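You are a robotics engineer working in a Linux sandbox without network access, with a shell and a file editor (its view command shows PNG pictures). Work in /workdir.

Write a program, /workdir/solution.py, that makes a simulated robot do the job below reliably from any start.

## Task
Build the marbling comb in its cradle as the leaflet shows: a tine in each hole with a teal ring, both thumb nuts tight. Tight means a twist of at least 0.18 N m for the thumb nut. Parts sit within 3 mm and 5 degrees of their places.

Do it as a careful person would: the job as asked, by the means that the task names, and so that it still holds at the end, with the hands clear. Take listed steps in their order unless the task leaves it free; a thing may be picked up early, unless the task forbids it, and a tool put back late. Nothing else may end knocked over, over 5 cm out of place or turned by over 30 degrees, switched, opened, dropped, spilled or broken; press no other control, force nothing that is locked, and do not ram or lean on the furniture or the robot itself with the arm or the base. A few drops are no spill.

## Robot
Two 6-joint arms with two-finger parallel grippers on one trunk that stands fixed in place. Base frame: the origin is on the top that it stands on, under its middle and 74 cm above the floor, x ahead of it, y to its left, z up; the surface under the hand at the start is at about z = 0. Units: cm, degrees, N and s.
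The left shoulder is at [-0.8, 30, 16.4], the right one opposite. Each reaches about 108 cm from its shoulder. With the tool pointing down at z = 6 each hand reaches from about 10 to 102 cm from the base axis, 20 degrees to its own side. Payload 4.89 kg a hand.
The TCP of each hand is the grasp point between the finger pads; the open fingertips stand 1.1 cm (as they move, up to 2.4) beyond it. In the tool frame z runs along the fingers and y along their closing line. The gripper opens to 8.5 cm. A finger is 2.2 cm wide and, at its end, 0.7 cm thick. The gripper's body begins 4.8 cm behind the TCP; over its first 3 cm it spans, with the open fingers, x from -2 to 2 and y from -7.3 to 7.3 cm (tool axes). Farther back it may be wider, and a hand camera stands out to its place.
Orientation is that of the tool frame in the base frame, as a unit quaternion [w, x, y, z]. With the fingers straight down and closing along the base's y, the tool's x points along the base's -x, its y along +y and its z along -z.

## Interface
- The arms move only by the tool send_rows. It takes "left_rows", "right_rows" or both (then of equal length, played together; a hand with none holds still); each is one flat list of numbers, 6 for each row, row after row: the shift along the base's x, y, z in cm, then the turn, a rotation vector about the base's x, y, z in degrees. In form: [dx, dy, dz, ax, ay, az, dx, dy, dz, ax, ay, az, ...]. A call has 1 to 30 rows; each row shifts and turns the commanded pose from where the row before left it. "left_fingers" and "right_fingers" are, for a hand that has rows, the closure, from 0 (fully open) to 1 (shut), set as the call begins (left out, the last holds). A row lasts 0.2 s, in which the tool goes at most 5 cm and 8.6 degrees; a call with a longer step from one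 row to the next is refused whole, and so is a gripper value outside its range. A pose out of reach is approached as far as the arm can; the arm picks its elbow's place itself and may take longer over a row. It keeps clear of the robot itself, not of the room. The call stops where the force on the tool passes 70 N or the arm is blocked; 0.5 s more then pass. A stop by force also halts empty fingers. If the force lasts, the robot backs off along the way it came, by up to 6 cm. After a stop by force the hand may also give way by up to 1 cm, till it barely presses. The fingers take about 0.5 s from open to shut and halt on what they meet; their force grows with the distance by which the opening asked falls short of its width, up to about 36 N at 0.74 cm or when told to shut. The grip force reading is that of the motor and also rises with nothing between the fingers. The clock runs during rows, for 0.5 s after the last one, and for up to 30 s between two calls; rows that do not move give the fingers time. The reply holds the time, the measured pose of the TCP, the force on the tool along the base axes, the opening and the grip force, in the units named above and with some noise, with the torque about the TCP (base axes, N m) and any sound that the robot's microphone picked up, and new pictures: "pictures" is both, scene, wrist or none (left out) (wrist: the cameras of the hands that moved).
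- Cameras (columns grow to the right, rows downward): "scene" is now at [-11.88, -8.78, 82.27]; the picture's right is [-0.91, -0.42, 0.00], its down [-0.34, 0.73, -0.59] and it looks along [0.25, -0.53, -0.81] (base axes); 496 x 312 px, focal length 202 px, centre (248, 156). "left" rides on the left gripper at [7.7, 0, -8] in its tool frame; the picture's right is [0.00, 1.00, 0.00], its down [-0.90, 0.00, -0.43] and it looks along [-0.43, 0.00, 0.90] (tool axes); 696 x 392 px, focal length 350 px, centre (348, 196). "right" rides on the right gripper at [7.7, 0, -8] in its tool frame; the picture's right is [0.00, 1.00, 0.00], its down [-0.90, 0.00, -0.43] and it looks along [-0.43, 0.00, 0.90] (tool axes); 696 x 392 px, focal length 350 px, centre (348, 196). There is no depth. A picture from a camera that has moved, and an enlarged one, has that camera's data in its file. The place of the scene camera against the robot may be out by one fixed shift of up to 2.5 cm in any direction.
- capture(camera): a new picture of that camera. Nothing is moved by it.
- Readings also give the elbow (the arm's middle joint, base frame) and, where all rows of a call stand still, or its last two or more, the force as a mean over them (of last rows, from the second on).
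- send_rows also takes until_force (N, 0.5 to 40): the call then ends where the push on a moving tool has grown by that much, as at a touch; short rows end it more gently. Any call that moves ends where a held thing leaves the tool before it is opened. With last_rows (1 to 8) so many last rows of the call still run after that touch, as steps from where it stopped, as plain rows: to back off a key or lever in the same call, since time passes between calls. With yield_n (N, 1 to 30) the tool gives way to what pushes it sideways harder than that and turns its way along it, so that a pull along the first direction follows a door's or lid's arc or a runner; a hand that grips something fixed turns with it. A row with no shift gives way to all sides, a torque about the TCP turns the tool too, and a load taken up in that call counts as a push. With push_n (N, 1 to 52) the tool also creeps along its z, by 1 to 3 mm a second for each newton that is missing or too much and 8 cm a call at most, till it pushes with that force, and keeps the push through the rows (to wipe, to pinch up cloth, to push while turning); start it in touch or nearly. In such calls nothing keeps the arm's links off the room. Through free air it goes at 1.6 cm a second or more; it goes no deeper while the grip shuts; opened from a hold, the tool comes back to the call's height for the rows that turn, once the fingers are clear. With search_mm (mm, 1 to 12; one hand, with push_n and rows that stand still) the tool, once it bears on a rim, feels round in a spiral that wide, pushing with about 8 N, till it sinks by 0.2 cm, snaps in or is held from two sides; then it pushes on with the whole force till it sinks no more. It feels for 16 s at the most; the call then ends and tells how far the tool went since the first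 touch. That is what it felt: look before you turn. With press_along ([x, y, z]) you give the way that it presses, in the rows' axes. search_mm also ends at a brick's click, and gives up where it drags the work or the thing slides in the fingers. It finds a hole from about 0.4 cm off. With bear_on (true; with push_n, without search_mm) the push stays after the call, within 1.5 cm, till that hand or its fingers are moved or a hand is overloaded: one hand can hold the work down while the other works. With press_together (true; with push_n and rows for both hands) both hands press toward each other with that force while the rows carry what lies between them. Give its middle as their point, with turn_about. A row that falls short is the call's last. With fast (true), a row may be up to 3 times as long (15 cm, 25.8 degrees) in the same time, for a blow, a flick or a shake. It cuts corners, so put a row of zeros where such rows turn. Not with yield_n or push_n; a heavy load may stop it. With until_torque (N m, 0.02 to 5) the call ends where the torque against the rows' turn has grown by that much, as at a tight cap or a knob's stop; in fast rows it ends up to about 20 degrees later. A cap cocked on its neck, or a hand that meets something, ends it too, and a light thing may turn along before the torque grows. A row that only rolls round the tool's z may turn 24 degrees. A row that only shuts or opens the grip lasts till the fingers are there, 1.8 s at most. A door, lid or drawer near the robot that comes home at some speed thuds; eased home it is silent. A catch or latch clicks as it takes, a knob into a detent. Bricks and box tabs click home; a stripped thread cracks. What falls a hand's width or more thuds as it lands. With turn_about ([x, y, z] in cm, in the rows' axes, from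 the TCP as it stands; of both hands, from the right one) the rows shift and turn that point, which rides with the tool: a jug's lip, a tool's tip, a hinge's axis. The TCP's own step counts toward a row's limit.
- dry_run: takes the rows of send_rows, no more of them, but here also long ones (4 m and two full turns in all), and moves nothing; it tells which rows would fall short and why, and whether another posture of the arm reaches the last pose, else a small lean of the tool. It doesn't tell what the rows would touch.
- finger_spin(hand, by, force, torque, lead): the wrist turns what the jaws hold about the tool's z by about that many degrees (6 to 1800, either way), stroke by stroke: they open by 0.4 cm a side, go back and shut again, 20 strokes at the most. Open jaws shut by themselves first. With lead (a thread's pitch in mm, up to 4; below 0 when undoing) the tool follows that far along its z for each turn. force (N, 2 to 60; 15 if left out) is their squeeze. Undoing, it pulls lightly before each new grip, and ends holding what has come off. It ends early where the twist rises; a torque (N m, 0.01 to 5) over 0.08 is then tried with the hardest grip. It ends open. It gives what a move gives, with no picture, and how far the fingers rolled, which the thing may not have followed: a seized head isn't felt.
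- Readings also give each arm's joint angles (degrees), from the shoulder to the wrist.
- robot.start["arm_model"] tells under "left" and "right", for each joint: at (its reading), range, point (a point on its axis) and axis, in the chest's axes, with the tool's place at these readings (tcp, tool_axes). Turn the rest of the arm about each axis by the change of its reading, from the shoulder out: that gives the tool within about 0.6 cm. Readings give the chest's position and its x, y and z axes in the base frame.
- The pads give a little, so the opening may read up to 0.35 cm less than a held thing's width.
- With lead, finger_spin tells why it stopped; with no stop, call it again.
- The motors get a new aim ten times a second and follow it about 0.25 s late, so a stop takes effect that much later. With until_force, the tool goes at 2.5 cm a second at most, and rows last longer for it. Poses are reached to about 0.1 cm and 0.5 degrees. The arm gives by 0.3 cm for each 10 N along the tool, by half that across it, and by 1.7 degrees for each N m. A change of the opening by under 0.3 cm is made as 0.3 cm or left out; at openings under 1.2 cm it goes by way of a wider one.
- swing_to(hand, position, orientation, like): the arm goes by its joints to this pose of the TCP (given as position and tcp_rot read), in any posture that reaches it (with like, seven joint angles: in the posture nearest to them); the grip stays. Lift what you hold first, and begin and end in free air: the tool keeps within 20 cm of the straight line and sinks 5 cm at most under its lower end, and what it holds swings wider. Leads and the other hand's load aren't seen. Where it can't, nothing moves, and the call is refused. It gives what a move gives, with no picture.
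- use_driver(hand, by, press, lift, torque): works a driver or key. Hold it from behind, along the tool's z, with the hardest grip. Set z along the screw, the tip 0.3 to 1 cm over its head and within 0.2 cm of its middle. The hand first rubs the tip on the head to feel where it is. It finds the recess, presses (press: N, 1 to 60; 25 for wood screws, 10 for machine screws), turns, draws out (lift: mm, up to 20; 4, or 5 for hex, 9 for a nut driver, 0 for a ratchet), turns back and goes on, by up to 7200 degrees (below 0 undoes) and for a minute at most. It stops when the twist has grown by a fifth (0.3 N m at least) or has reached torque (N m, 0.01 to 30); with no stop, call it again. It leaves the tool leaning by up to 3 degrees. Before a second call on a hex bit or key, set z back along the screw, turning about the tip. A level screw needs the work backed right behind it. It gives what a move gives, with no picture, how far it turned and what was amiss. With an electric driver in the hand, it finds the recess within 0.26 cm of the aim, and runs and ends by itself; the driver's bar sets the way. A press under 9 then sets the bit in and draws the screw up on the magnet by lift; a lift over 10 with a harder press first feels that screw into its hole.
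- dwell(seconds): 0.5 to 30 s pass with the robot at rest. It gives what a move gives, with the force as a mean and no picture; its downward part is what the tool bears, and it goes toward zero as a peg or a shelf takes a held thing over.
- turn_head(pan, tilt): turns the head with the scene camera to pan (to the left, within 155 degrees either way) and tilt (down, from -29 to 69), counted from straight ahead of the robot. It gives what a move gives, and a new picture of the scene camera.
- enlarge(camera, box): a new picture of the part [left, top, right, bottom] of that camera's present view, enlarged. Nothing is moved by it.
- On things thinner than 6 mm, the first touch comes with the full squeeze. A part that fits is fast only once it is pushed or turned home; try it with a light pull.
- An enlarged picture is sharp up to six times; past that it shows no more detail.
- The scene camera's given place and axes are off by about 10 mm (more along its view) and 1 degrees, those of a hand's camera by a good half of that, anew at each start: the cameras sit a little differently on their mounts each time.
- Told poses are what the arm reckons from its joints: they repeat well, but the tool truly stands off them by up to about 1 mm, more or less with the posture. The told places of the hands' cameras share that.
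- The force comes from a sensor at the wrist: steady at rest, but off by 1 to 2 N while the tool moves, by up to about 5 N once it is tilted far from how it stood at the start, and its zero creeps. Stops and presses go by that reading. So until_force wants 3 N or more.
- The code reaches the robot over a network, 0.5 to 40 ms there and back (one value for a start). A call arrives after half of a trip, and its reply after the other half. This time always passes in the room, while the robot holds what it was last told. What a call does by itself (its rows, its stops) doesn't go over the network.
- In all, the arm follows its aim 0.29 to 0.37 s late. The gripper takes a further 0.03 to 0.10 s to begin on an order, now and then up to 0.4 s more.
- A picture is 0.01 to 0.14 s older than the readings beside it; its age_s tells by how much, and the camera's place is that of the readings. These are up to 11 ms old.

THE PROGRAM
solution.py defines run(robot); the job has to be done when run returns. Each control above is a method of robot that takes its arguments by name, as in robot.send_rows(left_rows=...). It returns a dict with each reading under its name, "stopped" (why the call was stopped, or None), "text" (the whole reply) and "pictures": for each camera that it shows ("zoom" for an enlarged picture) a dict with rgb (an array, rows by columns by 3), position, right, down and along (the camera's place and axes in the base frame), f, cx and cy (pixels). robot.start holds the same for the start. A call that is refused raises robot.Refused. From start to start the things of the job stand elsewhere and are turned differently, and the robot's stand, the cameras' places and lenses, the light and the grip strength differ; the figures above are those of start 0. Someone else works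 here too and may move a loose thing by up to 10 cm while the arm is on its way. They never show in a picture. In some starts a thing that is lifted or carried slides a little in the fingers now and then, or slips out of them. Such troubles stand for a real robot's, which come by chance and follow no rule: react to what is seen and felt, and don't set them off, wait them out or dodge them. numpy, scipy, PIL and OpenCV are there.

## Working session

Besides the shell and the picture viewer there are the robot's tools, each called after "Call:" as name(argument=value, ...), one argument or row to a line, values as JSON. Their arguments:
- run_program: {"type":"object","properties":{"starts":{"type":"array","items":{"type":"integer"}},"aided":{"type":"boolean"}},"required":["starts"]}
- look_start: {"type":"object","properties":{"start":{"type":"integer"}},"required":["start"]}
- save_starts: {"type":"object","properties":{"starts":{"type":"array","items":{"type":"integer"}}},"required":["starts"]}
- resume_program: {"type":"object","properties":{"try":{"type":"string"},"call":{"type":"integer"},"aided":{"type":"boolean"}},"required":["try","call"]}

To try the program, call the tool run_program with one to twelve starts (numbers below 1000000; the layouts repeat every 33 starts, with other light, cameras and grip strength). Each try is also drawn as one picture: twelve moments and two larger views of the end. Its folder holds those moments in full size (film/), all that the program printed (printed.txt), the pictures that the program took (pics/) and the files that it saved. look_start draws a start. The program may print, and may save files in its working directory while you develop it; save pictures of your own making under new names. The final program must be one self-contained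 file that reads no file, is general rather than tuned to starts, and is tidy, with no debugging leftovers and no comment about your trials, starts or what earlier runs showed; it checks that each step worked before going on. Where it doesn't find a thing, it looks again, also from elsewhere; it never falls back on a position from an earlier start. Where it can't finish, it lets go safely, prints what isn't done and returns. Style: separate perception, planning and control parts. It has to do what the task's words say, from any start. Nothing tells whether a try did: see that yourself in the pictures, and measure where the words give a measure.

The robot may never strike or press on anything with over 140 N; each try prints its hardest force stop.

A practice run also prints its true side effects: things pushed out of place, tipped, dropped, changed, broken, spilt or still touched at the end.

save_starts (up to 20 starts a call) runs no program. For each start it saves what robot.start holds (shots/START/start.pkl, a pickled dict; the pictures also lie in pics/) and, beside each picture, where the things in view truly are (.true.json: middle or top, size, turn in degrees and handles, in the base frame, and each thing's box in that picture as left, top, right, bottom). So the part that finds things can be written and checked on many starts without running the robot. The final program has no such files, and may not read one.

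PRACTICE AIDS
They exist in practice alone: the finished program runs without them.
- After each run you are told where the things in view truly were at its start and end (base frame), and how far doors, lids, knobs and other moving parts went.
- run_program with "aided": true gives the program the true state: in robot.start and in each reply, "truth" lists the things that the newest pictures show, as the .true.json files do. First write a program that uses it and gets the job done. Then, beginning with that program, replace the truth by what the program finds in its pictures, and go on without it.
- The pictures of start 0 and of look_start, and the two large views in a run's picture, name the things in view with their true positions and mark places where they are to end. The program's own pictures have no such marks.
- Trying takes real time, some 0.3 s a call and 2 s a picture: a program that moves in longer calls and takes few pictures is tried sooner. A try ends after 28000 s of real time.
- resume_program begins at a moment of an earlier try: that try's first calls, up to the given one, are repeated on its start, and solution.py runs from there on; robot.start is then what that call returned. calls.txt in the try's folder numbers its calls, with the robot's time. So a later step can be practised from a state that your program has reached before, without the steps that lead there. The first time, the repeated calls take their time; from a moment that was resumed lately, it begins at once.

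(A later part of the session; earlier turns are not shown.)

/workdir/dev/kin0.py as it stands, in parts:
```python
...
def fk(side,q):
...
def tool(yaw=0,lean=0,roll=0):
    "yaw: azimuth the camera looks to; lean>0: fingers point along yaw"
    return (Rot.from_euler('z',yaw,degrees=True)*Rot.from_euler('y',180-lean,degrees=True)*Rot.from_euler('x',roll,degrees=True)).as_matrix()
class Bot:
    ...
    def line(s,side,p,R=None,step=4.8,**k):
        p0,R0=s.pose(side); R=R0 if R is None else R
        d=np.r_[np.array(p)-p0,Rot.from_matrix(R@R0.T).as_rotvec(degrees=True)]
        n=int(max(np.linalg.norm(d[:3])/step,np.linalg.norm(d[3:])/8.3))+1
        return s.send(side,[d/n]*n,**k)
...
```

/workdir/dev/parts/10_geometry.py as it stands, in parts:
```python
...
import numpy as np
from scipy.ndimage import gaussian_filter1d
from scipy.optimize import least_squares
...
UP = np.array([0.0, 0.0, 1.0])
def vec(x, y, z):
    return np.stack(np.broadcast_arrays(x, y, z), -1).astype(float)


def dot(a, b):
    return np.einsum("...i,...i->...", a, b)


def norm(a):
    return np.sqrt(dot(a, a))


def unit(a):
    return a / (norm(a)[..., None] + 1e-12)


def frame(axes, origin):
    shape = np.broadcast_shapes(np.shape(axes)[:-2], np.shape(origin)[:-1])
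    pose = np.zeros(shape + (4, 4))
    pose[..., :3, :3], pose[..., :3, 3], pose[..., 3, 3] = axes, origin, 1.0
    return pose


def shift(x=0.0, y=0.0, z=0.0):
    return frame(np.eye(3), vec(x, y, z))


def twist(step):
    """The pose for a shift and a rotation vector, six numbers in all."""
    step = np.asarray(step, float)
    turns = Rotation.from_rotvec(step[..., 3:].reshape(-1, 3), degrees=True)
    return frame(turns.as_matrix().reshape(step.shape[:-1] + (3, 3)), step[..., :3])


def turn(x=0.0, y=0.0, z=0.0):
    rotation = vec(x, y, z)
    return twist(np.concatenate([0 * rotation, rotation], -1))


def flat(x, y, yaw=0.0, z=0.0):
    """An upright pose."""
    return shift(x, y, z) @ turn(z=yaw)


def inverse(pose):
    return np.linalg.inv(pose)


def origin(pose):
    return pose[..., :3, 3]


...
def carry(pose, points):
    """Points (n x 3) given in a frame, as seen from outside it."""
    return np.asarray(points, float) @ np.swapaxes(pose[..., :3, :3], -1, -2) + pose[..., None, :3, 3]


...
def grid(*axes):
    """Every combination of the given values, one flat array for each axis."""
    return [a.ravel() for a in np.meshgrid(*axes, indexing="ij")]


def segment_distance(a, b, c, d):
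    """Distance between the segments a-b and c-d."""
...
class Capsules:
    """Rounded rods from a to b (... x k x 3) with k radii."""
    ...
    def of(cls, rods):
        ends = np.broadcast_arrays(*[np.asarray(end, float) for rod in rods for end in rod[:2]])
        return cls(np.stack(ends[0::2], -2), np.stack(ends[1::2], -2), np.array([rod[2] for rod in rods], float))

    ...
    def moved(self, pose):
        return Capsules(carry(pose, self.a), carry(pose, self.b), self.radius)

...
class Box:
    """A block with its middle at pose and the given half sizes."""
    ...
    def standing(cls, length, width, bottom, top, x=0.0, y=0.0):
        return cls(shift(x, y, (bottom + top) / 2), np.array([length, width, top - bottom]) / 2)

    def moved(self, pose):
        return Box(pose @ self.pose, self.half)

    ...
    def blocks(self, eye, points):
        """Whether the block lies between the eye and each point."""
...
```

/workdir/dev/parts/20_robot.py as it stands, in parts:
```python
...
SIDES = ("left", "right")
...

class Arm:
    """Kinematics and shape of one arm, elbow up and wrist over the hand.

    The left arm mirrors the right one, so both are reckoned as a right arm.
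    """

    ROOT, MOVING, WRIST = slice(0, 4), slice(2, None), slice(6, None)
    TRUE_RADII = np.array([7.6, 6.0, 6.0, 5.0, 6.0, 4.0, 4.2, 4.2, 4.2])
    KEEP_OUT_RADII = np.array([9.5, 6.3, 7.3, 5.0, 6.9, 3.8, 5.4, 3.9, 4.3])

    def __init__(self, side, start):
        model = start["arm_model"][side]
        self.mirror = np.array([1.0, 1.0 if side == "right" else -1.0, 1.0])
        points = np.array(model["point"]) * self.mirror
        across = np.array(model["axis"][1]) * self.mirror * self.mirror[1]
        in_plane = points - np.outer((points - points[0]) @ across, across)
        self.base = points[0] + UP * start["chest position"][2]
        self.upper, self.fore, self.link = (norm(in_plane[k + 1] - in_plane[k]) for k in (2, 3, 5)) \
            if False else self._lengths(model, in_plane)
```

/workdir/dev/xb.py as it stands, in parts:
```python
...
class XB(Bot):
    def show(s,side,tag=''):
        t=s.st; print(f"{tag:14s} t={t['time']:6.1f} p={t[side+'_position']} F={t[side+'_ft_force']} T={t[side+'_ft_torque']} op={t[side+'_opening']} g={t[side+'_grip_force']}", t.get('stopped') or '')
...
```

View /workdir/pics/m.png

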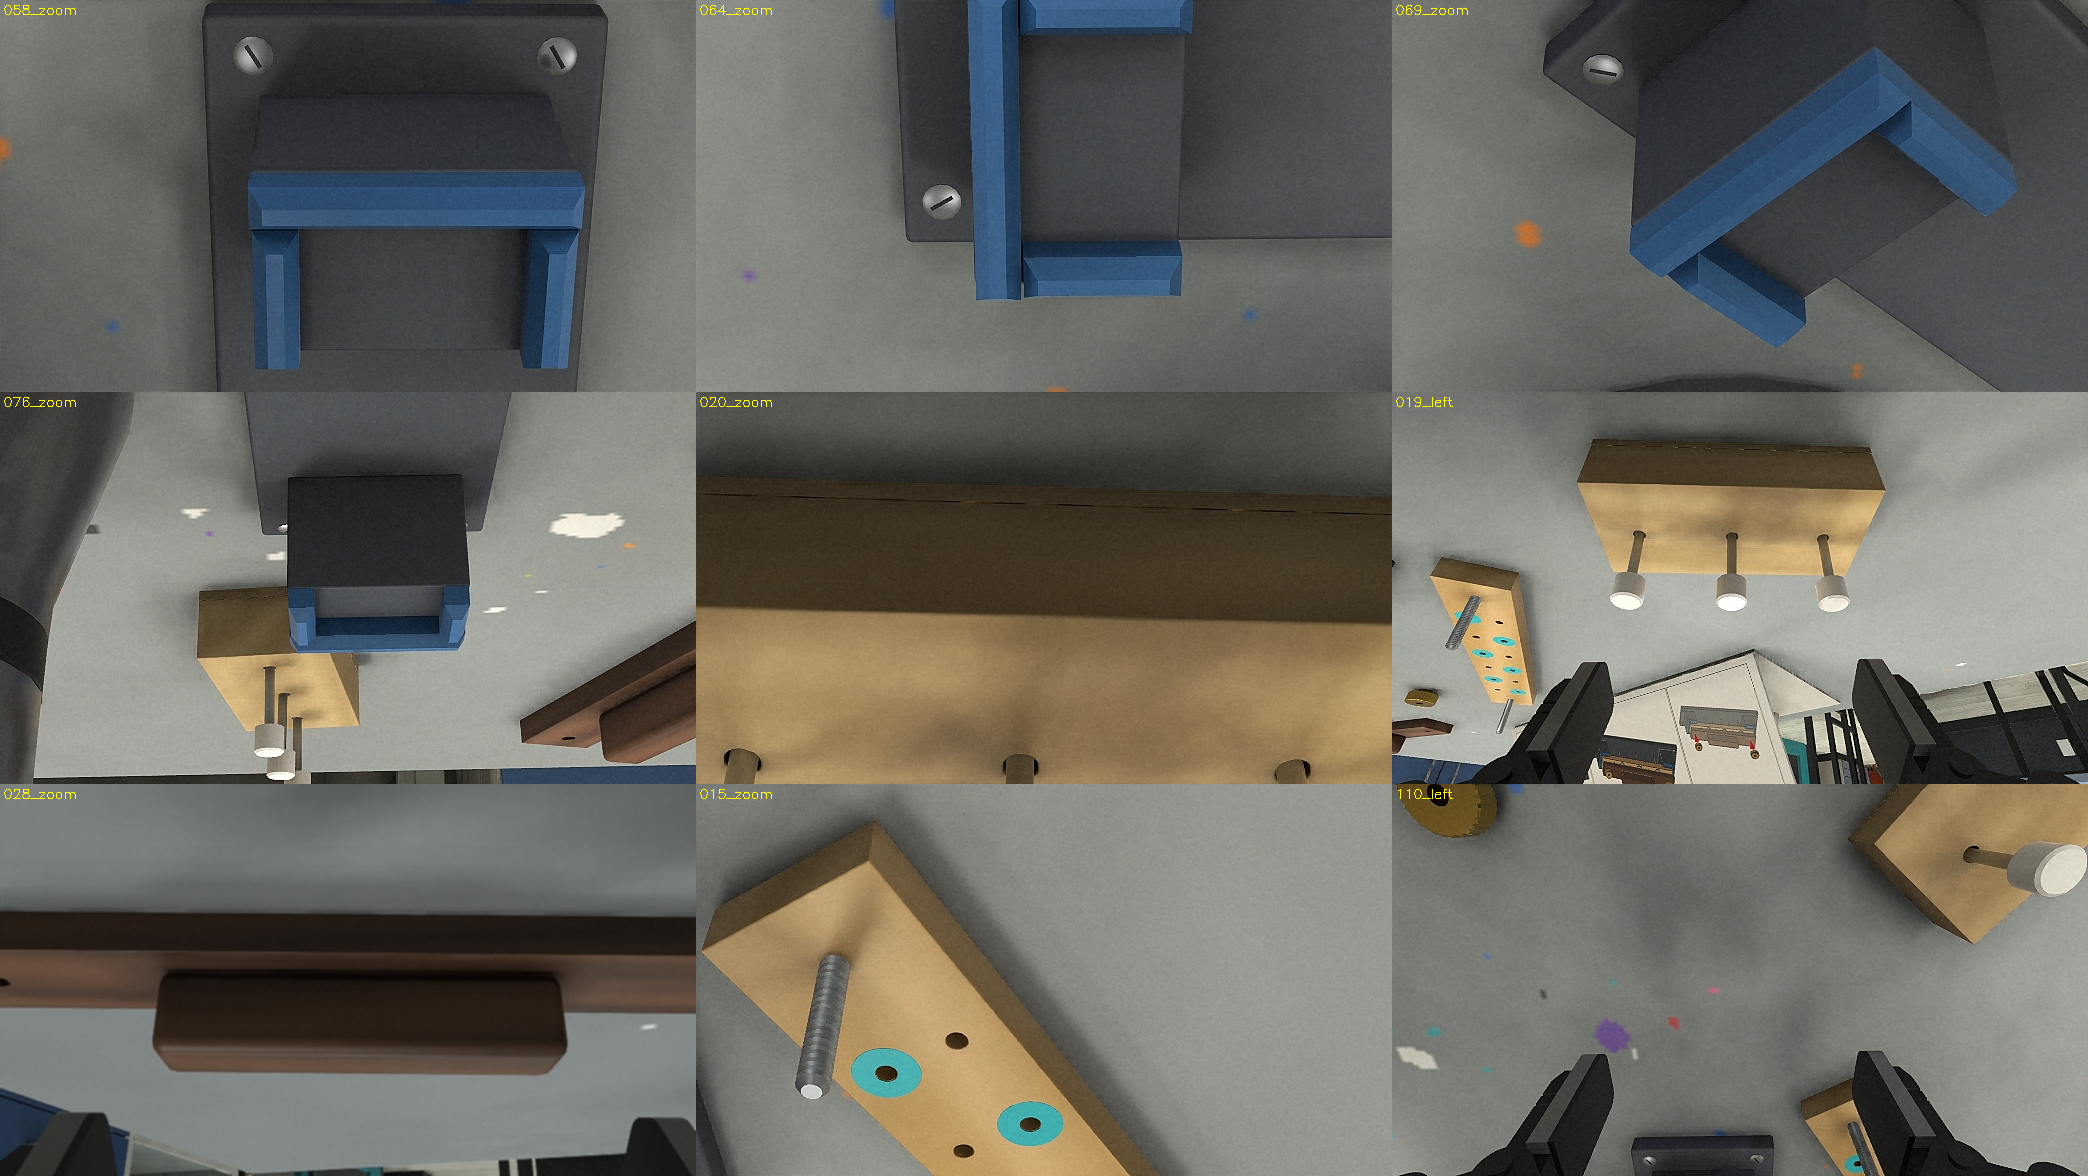

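```bash
cd /workdir/dev/parts; python - <<'EOF'
s=open('20_robot.py').read()
s=s[:s.index('class Arm:')]
s+='''class Arm:
    """Kinematics and shape of one arm, elbow up and wrist over the hand.

    The left arm mirrors the right one, so both are reckoned as a right arm.
    """

    SHOULDER = np.array([6.0, -42.0, 16.4])
    UPPER, FORE, OFFSET, LINK, HAND = 42.5, 39.2, 13.4, 10.0, 24.2
    LOWEST = np.array([-170.0, -95, 2, -66, -170, -175])
    HIGHEST = np.array([170.0, 112, 164, 273, 170, 175])
    # Links: foot, column, shoulder, upper arm, elbow, forearm and three at the wrist.
    TRUE_RADII = np.array([7.6, 6.0, 6.0, 5.0, 6.0, 4.0, 4.2, 4.2, 4.2])
    KEEP_OUT_RADII = np.array([9.5, 6.3, 7.3, 5.0, 6.9, 3.8, 5.4, 3.9, 4.3])
    ROOT, MOVING, WRIST = slice(0, 4), slice(2, None), slice(6, None)

    def __init__(self, side):
        self.mirror = np.array([1.0, 1.0 if side == "right" else -1.0, 1.0])
        self.foot = self.SHOULDER * self.mirror * [1, 1, 0]

    @staticmethod
    def _axes(heading, pitch):
        """Directions aside from the arm's plane, and forward and down in it."""
        ahead, aside = vec(np.cos(heading), np.sin(heading), 0), vec(-np.sin(heading), np.cos(heading), 0)
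        cos, sin = np.cos(pitch)[..., None], np.sin(pitch)[..., None]
        return aside, cos * ahead - sin * UP, -sin * ahead - cos * UP

    def _chain(self, joints):
        q = np.radians(np.moveaxis(np.asarray(joints, float), -1, 0))
        elbow = self.SHOULDER - self.UPPER * self._axes(q[0], q[1])[2]
        wrist = elbow - self.FORE * self._axes(q[0], q[1] + q[2])[2]
        aside, forward, down = self._axes(q[0], q[1] + q[2] - q[3])
        cos5, sin5, cos6, sin6 = (f(a)[..., None] for a in q[4:] for f in (np.cos, np.sin))
        z = sin5 * down + cos5 * aside
        x = sin6 * (sin5 * aside - cos5 * down) - cos6 * forward
        return elbow, wrist, aside, forward, x, z

    def pose(self, joints):
        _, wrist, aside, forward, x, z = self._chain(joints)
        place = wrist + self.OFFSET * aside + self.LINK * forward + self.HAND * z
        x, z = x * self.mirror, z * self.mirror
        return frame(np.stack([x, np.cross(z, x), z], -1), place * self.mirror)

    def joints(self, pose):
        """The joint angles for a pose of the TCP; not-a-number where it is out of reach."""
        x, z = pose[..., :3, 0] * self.mirror, pose[..., :3, 2] * self.mirror
        reach = origin(pose) * self.mirror - self.HAND * z - self.SHOULDER
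        with np.errstate(invalid="ignore", divide="ignore"):
            heading = np.arctan2(reach[..., 1], reach[..., 0]) - np.arcsin(self.OFFSET / norm(reach[..., :2]))
            heading = (heading + np.pi) % (2 * np.pi) - np.pi
            aside, ahead, _ = self._axes(heading, np.zeros_like(heading))
            pitch = np.arctan2(-dot(z, ahead), -z[..., 2])
            _, forward, down = self._axes(heading, pitch)
            q5 = np.arccos(np.clip(dot(z, aside), -1, 1))
            q6 = np.arctan2(dot(x, aside) * np.sin(q5) - dot(x, down) * np.cos(q5), -dot(x, forward))
            wrist = reach - self.LINK * forward
            out, up = dot(wrist, ahead), wrist[..., 2]
            q3 = np.arccos((out ** 2 + up ** 2 - self.UPPER ** 2 - self.FORE ** 2) / (2 * self.UPPER * self.FORE))
            q2 = np.arctan2(out, up) - np.arctan2(self.FORE * np.sin(q3), self.UPPER + self.FORE * np.cos(q3))
        return np.degrees(np.stack([heading, q2, q3, q2 + q3 - pitch, q5, q6], -1))

    def links(self, joints, radii):
        elbow, wrist, aside, forward, _, z = self._chain(joints)
        shoulder, turning = self.SHOULDER, wrist + self.OFFSET * aside
        hand = turning + self.LINK * forward
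        ends = [(shoulder - 16.4 * UP, shoulder - 12.6 * UP), (shoulder - 16 * UP, shoulder + 1.5 * UP),
                (shoulder + 3.8 * aside, shoulder + 15.8 * aside), (shoulder + 13.8 * aside, elbow + 13.8 * aside),
                (elbow + 2.7 * aside, elbow + 16 * aside), (elbow + 0.7 * aside, wrist + 0.7 * aside),
                (wrist - 1.3 * aside, wrist + 12.7 * aside), (turning - forward, hand + forward),
                (hand - 1.8 * z, hand + 8.2 * z)]
        return Capsules.of([(a * self.mirror, b * self.mirror, r) for (a, b), r in zip(ends, radii)])

    def slack(self, joints):
        """About how many cm the arm stands from its joint stops and singular postures."""
        _, wrist, _, forward, _, _ = self._chain(joints)
        out = dot(wrist + self.LINK * forward - self.SHOULDER, self._axes(np.radians(joints[..., 0]), np.zeros(()))[1])
        stops = np.minimum(joints - self.LOWEST, self.HIGHEST - joints).min(-1)
        return np.min([(stops - 1.5) / 1.5, (joints[..., 2] - 14) / 5, (60 - np.abs(joints[..., 4] - 90)) / 4,
                       (out - 7) / 2], 0)


ARMS = {side: Arm(side) for side in SIDES}


def tool_axes(yaw, lean):
    """Fingers down, the camera facing along yaw; then leant so that the fingers point that way."""
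    return turn(z=yaw) @ turn(y=180 - np.asarray(lean, float))


'''
open('20_robot.py','w').write(s)
EOF
cat > 30_parts.py <<'EOF'
# =============================================================================
# Parts
# =============================================================================

PLATE = 1.2  # thickness of the spine and of the bar
SEAT = 4.8  # height at which the cradle bears the spine
STUD_X, STUD_TOP = 10.3, 4.8
TINE_LENGTH, TINE_HEAD = 5.8, 1.2
NUT_HEIGHT = 1.4
NUT_CATCH = 0.6  # how far a nut slips over its stud before the thread begins
PITCH = 0.1
HOLES = [(x, y) for x in np.arange(-7.5, 8, 3) for y in (-0.9, 0.9)]
HOLDER_HOLES = [(x, 0.0) for x in (-4.0, 0.0, 4.0)]


def oblong(length, width, z, x=0.0, y=0.0):
    return vec(x + length / 2 * np.array([1, 1, -1, -1]), y + width / 2 * np.array([1, -1, -1, 1]), z)


def circle(radius, z, x=0.0, y=0.0, count=24):
    angles = np.arange(count) * 2 * np.pi / count
    return vec(x + radius * np.cos(angles), y + radius * np.sin(angles), z)


def dots(xs, ys, z):
    return vec(*grid(xs, ys), z)


def rim(length, width, z, spacing):
    """Points round an oblong."""
    xs, ys = (np.linspace(-size / 2, size / 2, int(size / spacing) + 2) for size in (length, width))
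    return np.concatenate([dots(xs[1:-1], ys[[0, -1]], z), dots(xs[[0, -1]], ys, z)])


class Solid:
    """A convex piece or a flat mark whose outline is looked for in pictures.

    The cue names what sets it off from what lies around it; a telling outline has to show.
    """

    def __init__(self, cue, *layers, telling=True):
        self.cue, self.corners, self.telling = cue, np.concatenate(layers), telling


@dataclass
class Marks:
    """Points of a thing that have a paint (weight over 0), or beside it that have not (below 0)."""

    paint: str
    points: np.ndarray
    weight: float


@dataclass
class Hold:
    """How a part is taken: across this width, the fingers no lower than this height."""

    width: float
    opening: float
    lowest: float
    offsets: tuple
    rods: Capsules


@dataclass(eq=False)
class Kind:
    name: str
    size: float  # half its length
    period: float  # it looks the same after a turn by this much; 0 if it is round
    solids: list
    boxes: list
    marks: list = field(default_factory=list)
    hold: Hold = None


def plank_rods(z):
    return [((-11.4, y, z), (11.4, y, z), 0.75) for y in (-1.35, 0, 1.35)]


SPINE = Kind(
    "spine", 12.0, 180,
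    solids=[Solid("warm", oblong(24, 4, 0), oblong(24, 4, PLATE))]
    + [Solid("dark", circle(0.25, PLATE, x, y), telling=False) for x, y in HOLES]
    + [Solid("cool", circle(0.75, PLATE, x, y), telling=False) for x, y in HOLES]
    + [Solid("cool", circle(0.3, PLATE, x), circle(0.3, STUD_TOP - 0.2, x), circle(0.18, STUD_TOP, x), telling=False)
       for x in (-STUD_X, STUD_X)],
    boxes=[Box.standing(24, 4, 0, PLATE)] + [Box.standing(0.6, 0.6, PLATE, STUD_TOP, x) for x in (-STUD_X, STUD_X)],
    marks=[Marks("wood", dots([0, -3, 3, -6, 6, -9, 9, -11.3, 11.3], [0, -1.2, 1.2], PLATE), 1.0),
           Marks("wood", rim(26.4, 6.4, 0.6, 3), -1.0), Marks("teal", vec(*np.transpose(HOLES), PLATE), 1.0)],
    hold=Hold(4.0, 5.6, 0.15, (0, -2.5, 2.5), Capsules.of(
        plank_rods(0.6) + [((x, 0, PLATE), (x, 0, STUD_TOP - 0.3), 0.4) for x in (-STUD_X, STUD_X)])))

BAR = Kind(
    "handle bar", 12.0, 180,
    solids=[Solid("warm", oblong(24, 4, 0), oblong(24, 4, PLATE)),
            Solid("any", oblong(11, 2.2, PLATE), oblong(11, 2.2, 3.3), oblong(10.6, 1.8, 3.6), telling=False)]
    + [Solid("dark", circle(0.36, PLATE, x), telling=False) for x in (-STUD_X, STUD_X)],
    boxes=[Box.standing(24, 4, 0, PLATE), Box.standing(11, 2.2, PLATE, 3.6)],
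    marks=[Marks("walnut", dots([0, -3, 3, -6, 6, -9, 9, -11.3, 11.3], [0, -1.2, 1.2], PLATE), 1.0),
           Marks("walnut", rim(26.4, 6.4, 0.6, 3), -1.0)],
    hold=Hold(2.2, 4.2, PLATE + 0.4, (0, -2.0, 2.0), Capsules.of(
        plank_rods(0.6) + [((-4.5, 0, 2.5), (4.5, 0, 2.5), 1.2)])))

NUT = Kind(
    "thumb nut", 1.3, 0,
    solids=[Solid("warm", circle(1.28, 0), circle(1.28, NUT_HEIGHT - 0.1), circle(1.2, NUT_HEIGHT)),
            Solid("dark", circle(0.34, NUT_HEIGHT))],
    boxes=[Box.standing(2.6, 1.9, 0, NUT_HEIGHT), Box.standing(1.9, 2.6, 0, NUT_HEIGHT)],
    marks=[Marks("brass", circle(0.8, 1.0, count=8), 1.0), Marks("brass", circle(2.4, 0.7, count=10), -1.0)],
    hold=Hold(2.6, 4.0, 0.22, (0,), Capsules.of([((0, 0, 0.7), (0, 0, 0.7), 1.4)])))

TINE = Kind(
    "tine", 2.9, 0,
    solids=[Solid("any", circle(0.6, TINE_LENGTH - TINE_HEAD), circle(0.6, TINE_LENGTH - 0.1), circle(0.5, TINE_LENGTH)),
            Solid("any", circle(0.06, 0), circle(0.2, 0.45), circle(0.2, TINE_LENGTH - TINE_HEAD))],
    boxes=[Box.standing(1.1, 1.1, TINE_LENGTH - TINE_HEAD, TINE_LENGTH), Box.standing(0.4, 0.4, 0, TINE_LENGTH - TINE_HEAD)],
    hold=Hold(1.2, 2.6, TINE_LENGTH - TINE_HEAD, (0,), Capsules.of([((0, 0, 0.3), (0, 0, TINE_LENGTH - 0.5), 0.4)])))

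HOLDER = Kind(
    "tine holder", 5.8, 180,
    solids=[Solid("warm", oblong(11.6, 5.4, 0), oblong(11.6, 5.4, 2.8))],
    boxes=[Box.standing(11.6, 5.4, 0, 2.8)],
    marks=[Marks("wood", dots([-2, 2, -5, 5], [0, -1.9, 1.9], 2.8), 1.0), Marks("wood", rim(14.6, 8.4, 1.4, 2.5), -1.0)])

CRADLE = Kind(
    "cradle", 14.5, 180,
    solids=[Solid("dark", oblong(29, 8, 0), oblong(29, 8, 0.8))]
    + [Solid("cool", oblong(length, width, SEAT, x, y), oblong(length, width, 5.4, x, y),
             oblong(length - 0.5, width - 0.5, 5.8, x, y))
       for s in (-1, 1) for length, width, x, y in (
           (0.8, 5.8, s * 12.5, 0), (2.8, 0.8, s * 10.7, -2.5), (2.8, 0.8, s * 10.7, 2.5))]
    + [Solid("light", circle(0.36, 0.85, x, y), telling=False) for x in (-13.8, 13.8) for y in (-3, 3)],
    boxes=[Box.standing(29, 8, 0, 0.8)] + [box for s in (-1, 1) for box in (
        Box.standing(3.6, 5.8, 0.8, SEAT, s * 11.1), Box.standing(0.8, 5.8, SEAT, 5.8, s * 12.5),
        Box.standing(2.8, 0.8, SEAT, 5.8, s * 10.7, -2.5), Box.standing(2.8, 0.8, SEAT, 5.8, s * 10.7, 2.5))],
    marks=[Marks("slate", dots([0, -4, 4, -8, 8, -13, 13], [0, -3, 3], 0.8), 1.0),
           Marks("slate", rim(32, 11, 0.4, 4), -1.0),
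           Marks("blue", np.concatenate([dots([-12.5, 12.5], [-2, 0, 2], 5.4),
                                         dots([-11.2, -10, 10, 11.2], [-2.5, 2.5], 5.4)]), 1.0)])

BOARD = shift(y=-9.65) @ turn(x=47.5)  # the leaflet's board: x along its foot, y up its face
LEAFLET = Kind(
    "leaflet", 21.0, 360,
    solids=[Solid("paper", carry(BOARD, oblong(42, 36, 0, y=18)))],
    boxes=[Box.standing(42, 36, -0.5, 0, y=18).moved(BOARD), Box.standing(42, 12, 0, 7.5, y=3.7)])


@dataclass(eq=False)
class Thing:
    """Something on the table."""

    kind: Kind
    pose: np.ndarray
    built_in: bool = False
    support: "Thing" = None  # the holder or spine that it stands in, and moves with

    def boxes(self):
        return [box.moved(self.pose) for box in self.kind.boxes]

    def middle(self):
        return origin(self.pose @ self.kind.boxes[0].pose)


EOF
cat > 40_perception.py <<'EOF'
# =============================================================================
# Perception
# =============================================================================

# Paints as log(red / green) and log(blue / green) against the grey of the table, and their spreads.
PAINTS = {"wood": (0.24, -0.46, 0.14, 0.2), "walnut": (0.38, -0.22, 0.16, 0.14), "brass": (0.22, -1.0, 0.24, 0.34),
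          "teal": (-0.8, -0.03, 0.4, 0.2), "blue": (-0.55, 0.36, 0.28, 0.18), "grey": (0.0, 0.0, 0.13, 0.17)}
LEAST_STEP = {"warm": 0.16, "cool": 0.16, "dark": 0.16, "light": 0.14, "paper": 0.08, "any": 0.08}
ON_TABLE = np.array([3.0, 3.0, 1e-3, 1e-3, 1e-3, 30.0])  # how far a fit may move a thing, for each freedom
ANY_WAY = np.array([1.0, 1.0, 1.0, 5.0, 5.0, 5.0])


class View:
    """One picture, with the place of its camera and the pieces of the robot that stand before it."""

    def __init__(self, picture, mount, fingers, links, whole=None):
        axes = Rotation.from_matrix(np.stack([picture[key] for key in ("right", "down", "along")], 1))
        self.told = frame(axes.as_matrix(), np.array(picture["position"], float))
        self.focal, self.centre = picture["f"], np.array([picture["cx"], picture["cy"]]) - 0.5
        self.mount, self.fingers, self.links = mount, fingers, links
        logs = np.log(cv2.GaussianBlur(picture["rgb"].astype(np.float32), (0, 0), 0.8) + 10)
        self.size = np.array(logs.shape[1::-1])
        light, tint = logs.mean(-1), logs[..., ::2] - logs[..., 1:2]
        if whole is None:
            grey = (norm(tint) < 0.2) & (light > np.quantile(light, 0.3))
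            self.table = (np.median(light[grey]), np.median(tint[grey], 0)) if grey.any() else (light.mean(), 0)
        else:
            self.table = whole.table
        self.light, self.tint = light - self.table[0], tint - self.table[1]

    @property
    def pose(self):
        return self.told @ twist(self.mount)

    def project(self, points, mount=None):
        camera = self.pose if mount is None else self.told @ twist(mount)
        local = (points - origin(camera)) @ camera[:3, :3]
        return local[..., :2] / np.maximum(local[..., 2:], 0.1) * self.focal + self.centre

    def ground(self, pixels, z):
        """The points at height z that these pixels look at."""
        rays = vec(*np.moveaxis((pixels - self.centre) / self.focal, -1, 0), 1) @ self.pose[:3, :3].T
        return origin(self.pose) + rays * ((z - self.pose[2, 3]) / np.minimum(rays[..., 2], -1e-3))[..., None]

    def scale(self, points):
        """Pixels for each cm at these points."""
        return self.focal / np.maximum((points - origin(self.pose)) @ self.pose[:3, 2], 1)

    def sees(self, points, boxes=()):
        eye, pixels = origin(self.pose), self.project(points)
        seen = ((pixels > 3) & (pixels < self.size - 4)).all(-1)
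        seen[seen] = ~hidden(eye, points[seen], self.fingers + list(boxes), self.links)
        return seen

    def sample(self, image, pixels):
        flat_pixels = pixels.reshape(-1, 2)
        x, y = (np.clip(flat_pixels[:, k], 0, self.size[k] - 1) for k in (0, 1))
        return map_coordinates(image, [y, x], order=1).reshape(pixels.shape[:-1])

    def paint(self, name):
        """For each pixel, how like that paint it is, from 0 to 1."""
        if name == "slate":
            return self.paint("grey") * np.clip((-0.25 - self.light) / 0.25, 0, 1)
        red, blue, red_spread, blue_spread = PAINTS[name]
        off = ((self.tint[..., 0] - red) / red_spread) ** 2 + ((self.tint[..., 1] - blue) / blue_spread) ** 2
        return np.exp(-0.25 * off ** 2)

    def cue(self, name):
        """Pictures in which a solid with that cue is higher than its surroundings."""
        warmth = self.tint[..., 0] - self.tint[..., 1]
        return {"warm": [warmth], "cool": [-warmth], "dark": [-self.light], "light": [self.light],
                "paper": [self.light + warmth], "any": [self.light, 0.7 * warmth]}[name]


def hidden(eye, points, boxes, links):
    """Whether a box or a link of the robot lies between the eye and each point."""
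    near = points + 0.2 * unit(eye - points)
    behind = (segment_distance(eye[..., None, :], near[..., None, :], links.a, links.b) < links.radius).any(-1)
    for box in boxes:
        behind |= box.blocks(eye, near)
    return behind


@dataclass
class Trace:
    """Points on the outlines of a thing, and where a picture shows an edge for them."""

    view: View
    points: np.ndarray
    normals: np.ndarray
    pixels: np.ndarray
    found: np.ndarray
    telling: np.ndarray
    in_view: float

    def misfit(self, pose, mount=None):
        return dot(self.view.project(carry(pose, self.points), mount) - self.pixels, self.normals)

    def shown(self, pose):
        """The share of the telling outlines in view that the picture bears out."""
        allowed = np.maximum(1.3, 0.06 * self.view.scale(carry(pose, self.points)))
        agrees = self.found & (np.abs(self.misfit(pose)) < allowed)
        return agrees[self.telling].mean() if self.telling.any() else 0.0


def outline(view, solid, pose):
    """Points along a solid's outline, in its own frame, with the outward direction in the picture."""
    pixels = view.project(carry(pose, solid.corners))
    hull = cv2.convexHull(pixels.astype(np.float32), returnPoints=False).ravel()
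    ends = np.roll(hull, -1)
    sides = pixels[ends] - pixels[hull]
    way = np.concatenate([[0], np.cumsum(norm(sides))])
    count = int(np.clip(way[-1] / 5, 8, 160))
    along = (np.arange(count) + 0.5) / count * way[-1]
    side = np.clip(np.searchsorted(way, along) - 1, 0, len(hull) - 1)
    part = ((along - way[side]) / (norm(sides)[side] + 1e-9))[:, None]
    points = solid.corners[hull[side]] * (1 - part) + solid.corners[ends[side]] * part
    normals = unit(sides[side][:, ::-1] * [1, -1])
    return points, normals * np.sign(dot(normals, pixels[hull[side]] - pixels[hull].mean(0)))[:, None]


def find_edges(view, cue, pixels, normals, reach):
    """For each pixel the clearest edge of that cue along its normal, within reach pixels."""
    offsets = np.arange(-np.ceil(reach) - 3, np.ceil(reach) + 3.1, 0.5)
    lines = pixels[:, None] + offsets[:, None] * normals[:, None]
    lines = lines + np.array([-1.5, 0, 1.5])[:, None, None, None] * (normals[:, ::-1] * [1, -1])[:, None]
    steps = [-8 * gaussian_filter1d(view.sample(image, lines).mean(0), 1.6, order=1, mode="nearest")
             for image in view.cue(cue)]
    steps = np.hypot(*steps) if cue == "any" else steps[0]
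    peaks = (steps[:, 1:-1] >= steps[:, :-2]) & (steps[:, 1:-1] > steps[:, 2:]) & (np.abs(offsets[1:-1]) <= reach)
    liking = peaks * np.clip(steps[:, 1:-1], 0, None) * np.exp(-(offsets[1:-1] / reach) ** 2)
    best = liking.argmax(1) + 1
    before, at, after = (steps[np.arange(len(best)), best + k] for k in (-1, 0, 1))
    offset = offsets[best] + 0.25 * (before - after) / np.minimum(before - 2 * at + after, -1e-6)
    found = (liking.max(1) > 0) & (at > LEAST_STEP[cue])
    return pixels + np.where(found, offset, 0)[:, None] * normals, found


def trace(view, kind, pose, error, boxes=(), solids=None):
    """Looks for a thing's outlines within error cm of where the pose puts them."""
    solids = [solid for solid in solids or kind.solids
              if solid.telling or np.ptp(solid.corners, axis=0).max() > 1.6 * error]
    outlines = [outline(view, solid, pose) for solid in solids]
    points, normals = (np.concatenate(column) for column in zip(*outlines))
    owner = np.repeat(np.arange(len(solids)), [len(line[0]) for line in outlines])
    cues, telling = (np.array([getattr(solid, key) for solid in solids])[owner] for key in ("cue", "telling"))
    places = carry(pose, points)
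    own = [Box(pose @ box.pose, box.half - 0.1) for box in kind.boxes]
    seen = view.sees(places, own + list(boxes))
    reach = max(2.5, error * np.median(view.scale(places)))
    pixels, found = view.project(places), np.zeros(len(points), bool)
    for cue in set(cues[seen]):
        these = seen & (cues == cue)
        pixels[these], found[these] = find_edges(view, cue, pixels[these], normals[these], reach)
    in_view = seen[telling].mean() if telling.any() else seen.mean()
    return Trace(view, points[seen], normals[seen], pixels[seen], found[seen], telling[seen], in_view)


@dataclass
class Fit:
    pose: np.ndarray
    shown: float  # share of the outlines in view that the pictures bear out
    in_view: float
    doubt: float  # how far its ends may be off, level
    traces: list


def fit(views, kind, guess, error, freedom=ON_TABLE, boxes=(), pivot=np.eye(4), solids=None):
    """Moves a thing's pose, about the pivot in its frame, till its outlines lie on the pictures' edges."""
    def posed(x):
        return guess @ pivot @ twist(x * freedom) @ inverse(pivot)

    x, spread = np.zeros(6), np.eye(6)
    for reach in np.geomspace(error, min(error, 0.12), 5):
        traces = [trace(view, kind, posed(x), reach, boxes, solids) for view in views]
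        noise = [max(0.5, 0.25 * reach * view.scale(origin(guess))) for view in views]

        def misfits(x):
            pose = posed(x)
            return np.concatenate([t.misfit(pose)[t.found] / n for t, n in zip(traces, noise)])

        x, spread = robust_solve(misfits, x)
    pose = posed(x)
    traces = [trace(view, kind, pose, min(error, 0.12), boxes, solids) for view in views]
    weights = [t.telling.sum() + 1e-6 for t in traces]
    doubt = np.sqrt(np.diag(spread)) * freedom
    return Fit(pose, np.average([t.shown(pose) for t in traces], weights=weights), max(t.in_view for t in traces),
               norm(doubt[:2]) + np.radians(doubt[5]) * kind.size * (kind.period > 0), traces)


def robust_solve(misfits, x):
    """Least squares that discounts outliers; each unknown is expected within 1 of 0. Also gives the covariance."""
    for _ in range(4):
        now = misfits(x)
        slopes = np.stack([(misfits(x + 1e-4 * axis) - now) / 1e-4 for axis in np.eye(len(x))], 1)
        weighted = slopes.T / (1 + (now / 2) ** 2) ** 2 / 4
        spread = np.linalg.inv(weighted @ slopes + np.eye(len(x)))
        x = x - spread @ (weighted @ now + x)
    return x, spread


def propose(view, kind, boxes, z=0.0, count=4):
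    """Rough poses at which the picture has a thing's paints."""
    step = min(1.0, kind.size / 3)
    pixels = np.stack(grid(np.arange(2, view.size[0], 4), np.arange(2, view.size[1], 4)), -1).astype(float)
    places = view.ground(pixels, z + kind.marks[0].points[0, 2])
    clear = view.sees(places, boxes) & (norm(places - origin(view.pose)) < 95)
    clear_image = cv2.resize(clear.reshape(-1, len(np.arange(2, view.size[1], 4))).T.astype(np.uint8),
                             tuple(view.size.tolist()), interpolation=cv2.INTER_NEAREST)
    blur = 0.25 * step * view.focal / view.pose[2, 3]
    paints = {marks.paint: cv2.GaussianBlur(view.paint(marks.paint), (0, 0), blur) for marks in kind.marks}
    seeds = places[clear & (view.sample(paints[kind.marks[0].paint], pixels) > 0.3)]
    seeds = np.unique(np.round(seeds[:, :2] / step), axis=0) * step
    if not len(seeds):
        return []
    yaws = np.arange(0, kind.period, min(12, 70 / kind.size)) if kind.period else np.zeros(1)
    scores = np.zeros((len(yaws), len(seeds)))
    for marks in kind.marks:
        image = np.where(clear_image > 0, paints[marks.paint], np.nan)
        image[[0, -1]] = image[:, [0, -1]] = np.nan
        for row, yaw in zip(scores, yaws):
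            at = view.project(vec(*seeds.T, z)[:, None] + carry(turn(z=yaw), marks.points))
            at = np.clip(at + 0.5, 0, view.size - 1).astype(int)
            values = image[at[..., 1], at[..., 0]]
            known = np.isfinite(values).sum(1)
            row += marks.weight * np.nansum(values, 1) / np.maximum(known, 0.75 * len(marks.points) * (marks.weight > 0) + 1e-6)
    poses = []
    while len(poses) < count and scores.max() > 0.4:
        yaw, seed = np.unravel_index(scores.argmax(), scores.shape)
        poses.append(flat(*seeds[seed], yaws[yaw], z))
        scores[:, norm(seeds - seeds[seed]) < max(2.5, kind.size / 2)] = 0
    return poses


EOF
sed -i 's/from scipy.ndimage import gaussian_filter1d/from scipy.ndimage import gaussian_filter1d, map_coordinates/; /from scipy.optimize import least_squares/d' 10_geometry.py
cat > ../build.sh <<'EOF'
#!/bin/sh
cat /workdir/dev/parts/*.py > /workdir/dev/sol.py
EOF
chmod +x ../build.sh; ../build.sh; cd ..; cat > t_kin.py <<'EOF'
from sol import *
import kin0
r=np.random.default_rng(0)
q=r.uniform([-170,-30,20,30,50,-170],[170,60,140,150,130,170],(1000,6))
for s in SIDES:
    P=ARMS[s].pose(q); p,R=kin0.fk(s,q); print(abs(origin(P)-p).max(),abs(P[:,:3,:3]-R).max(), np.nanmedian(abs(ARMS[s].joints(P)-q)), np.mean(abs(ARMS[s].joints(P)-q).max(1)<1e-6))
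    print(ARMS[s].slack(q[:5]), ARMS[s].links(q,Arm.TRUE_RADII).a.shape, ARMS[s].joints(P[0]),q[0])
print(abs(tool_axes(30,20)[:3,:3]-kin0.tool(30,20)).max())
EOF
python t_kin.py
```

```text
2.842170943040401e-14 6.661338147750939e-16 1.0658141036401503e-14 0.959
[ 2.18336457  2.95406004  7.73642155  1.87967211 11.28916031] (1000, 9, 3) [ 46.56697369  -5.71919576  24.91682287  31.98331626 115.06161914
 140.33689627] [ 46.56697369  -5.71919576  24.91682287  31.98331626 115.06161914
 140.33689627]
2.842170943040401e-14 6.661338147750939e-16 1.0658141036401503e-14 0.959
[ 2.18336457  2.95406004  7.73642155  1.87967211 11.28916031] (1000, 9, 3) [ 46.56697369  -5.71919576  24.91682287  31.98331626 115.06161914
 140.33689627] [ 46.56697369  -5.71919576  24.91682287  31.98331626 115.06161914
 140.33689627]
4.440892098500626e-16
```

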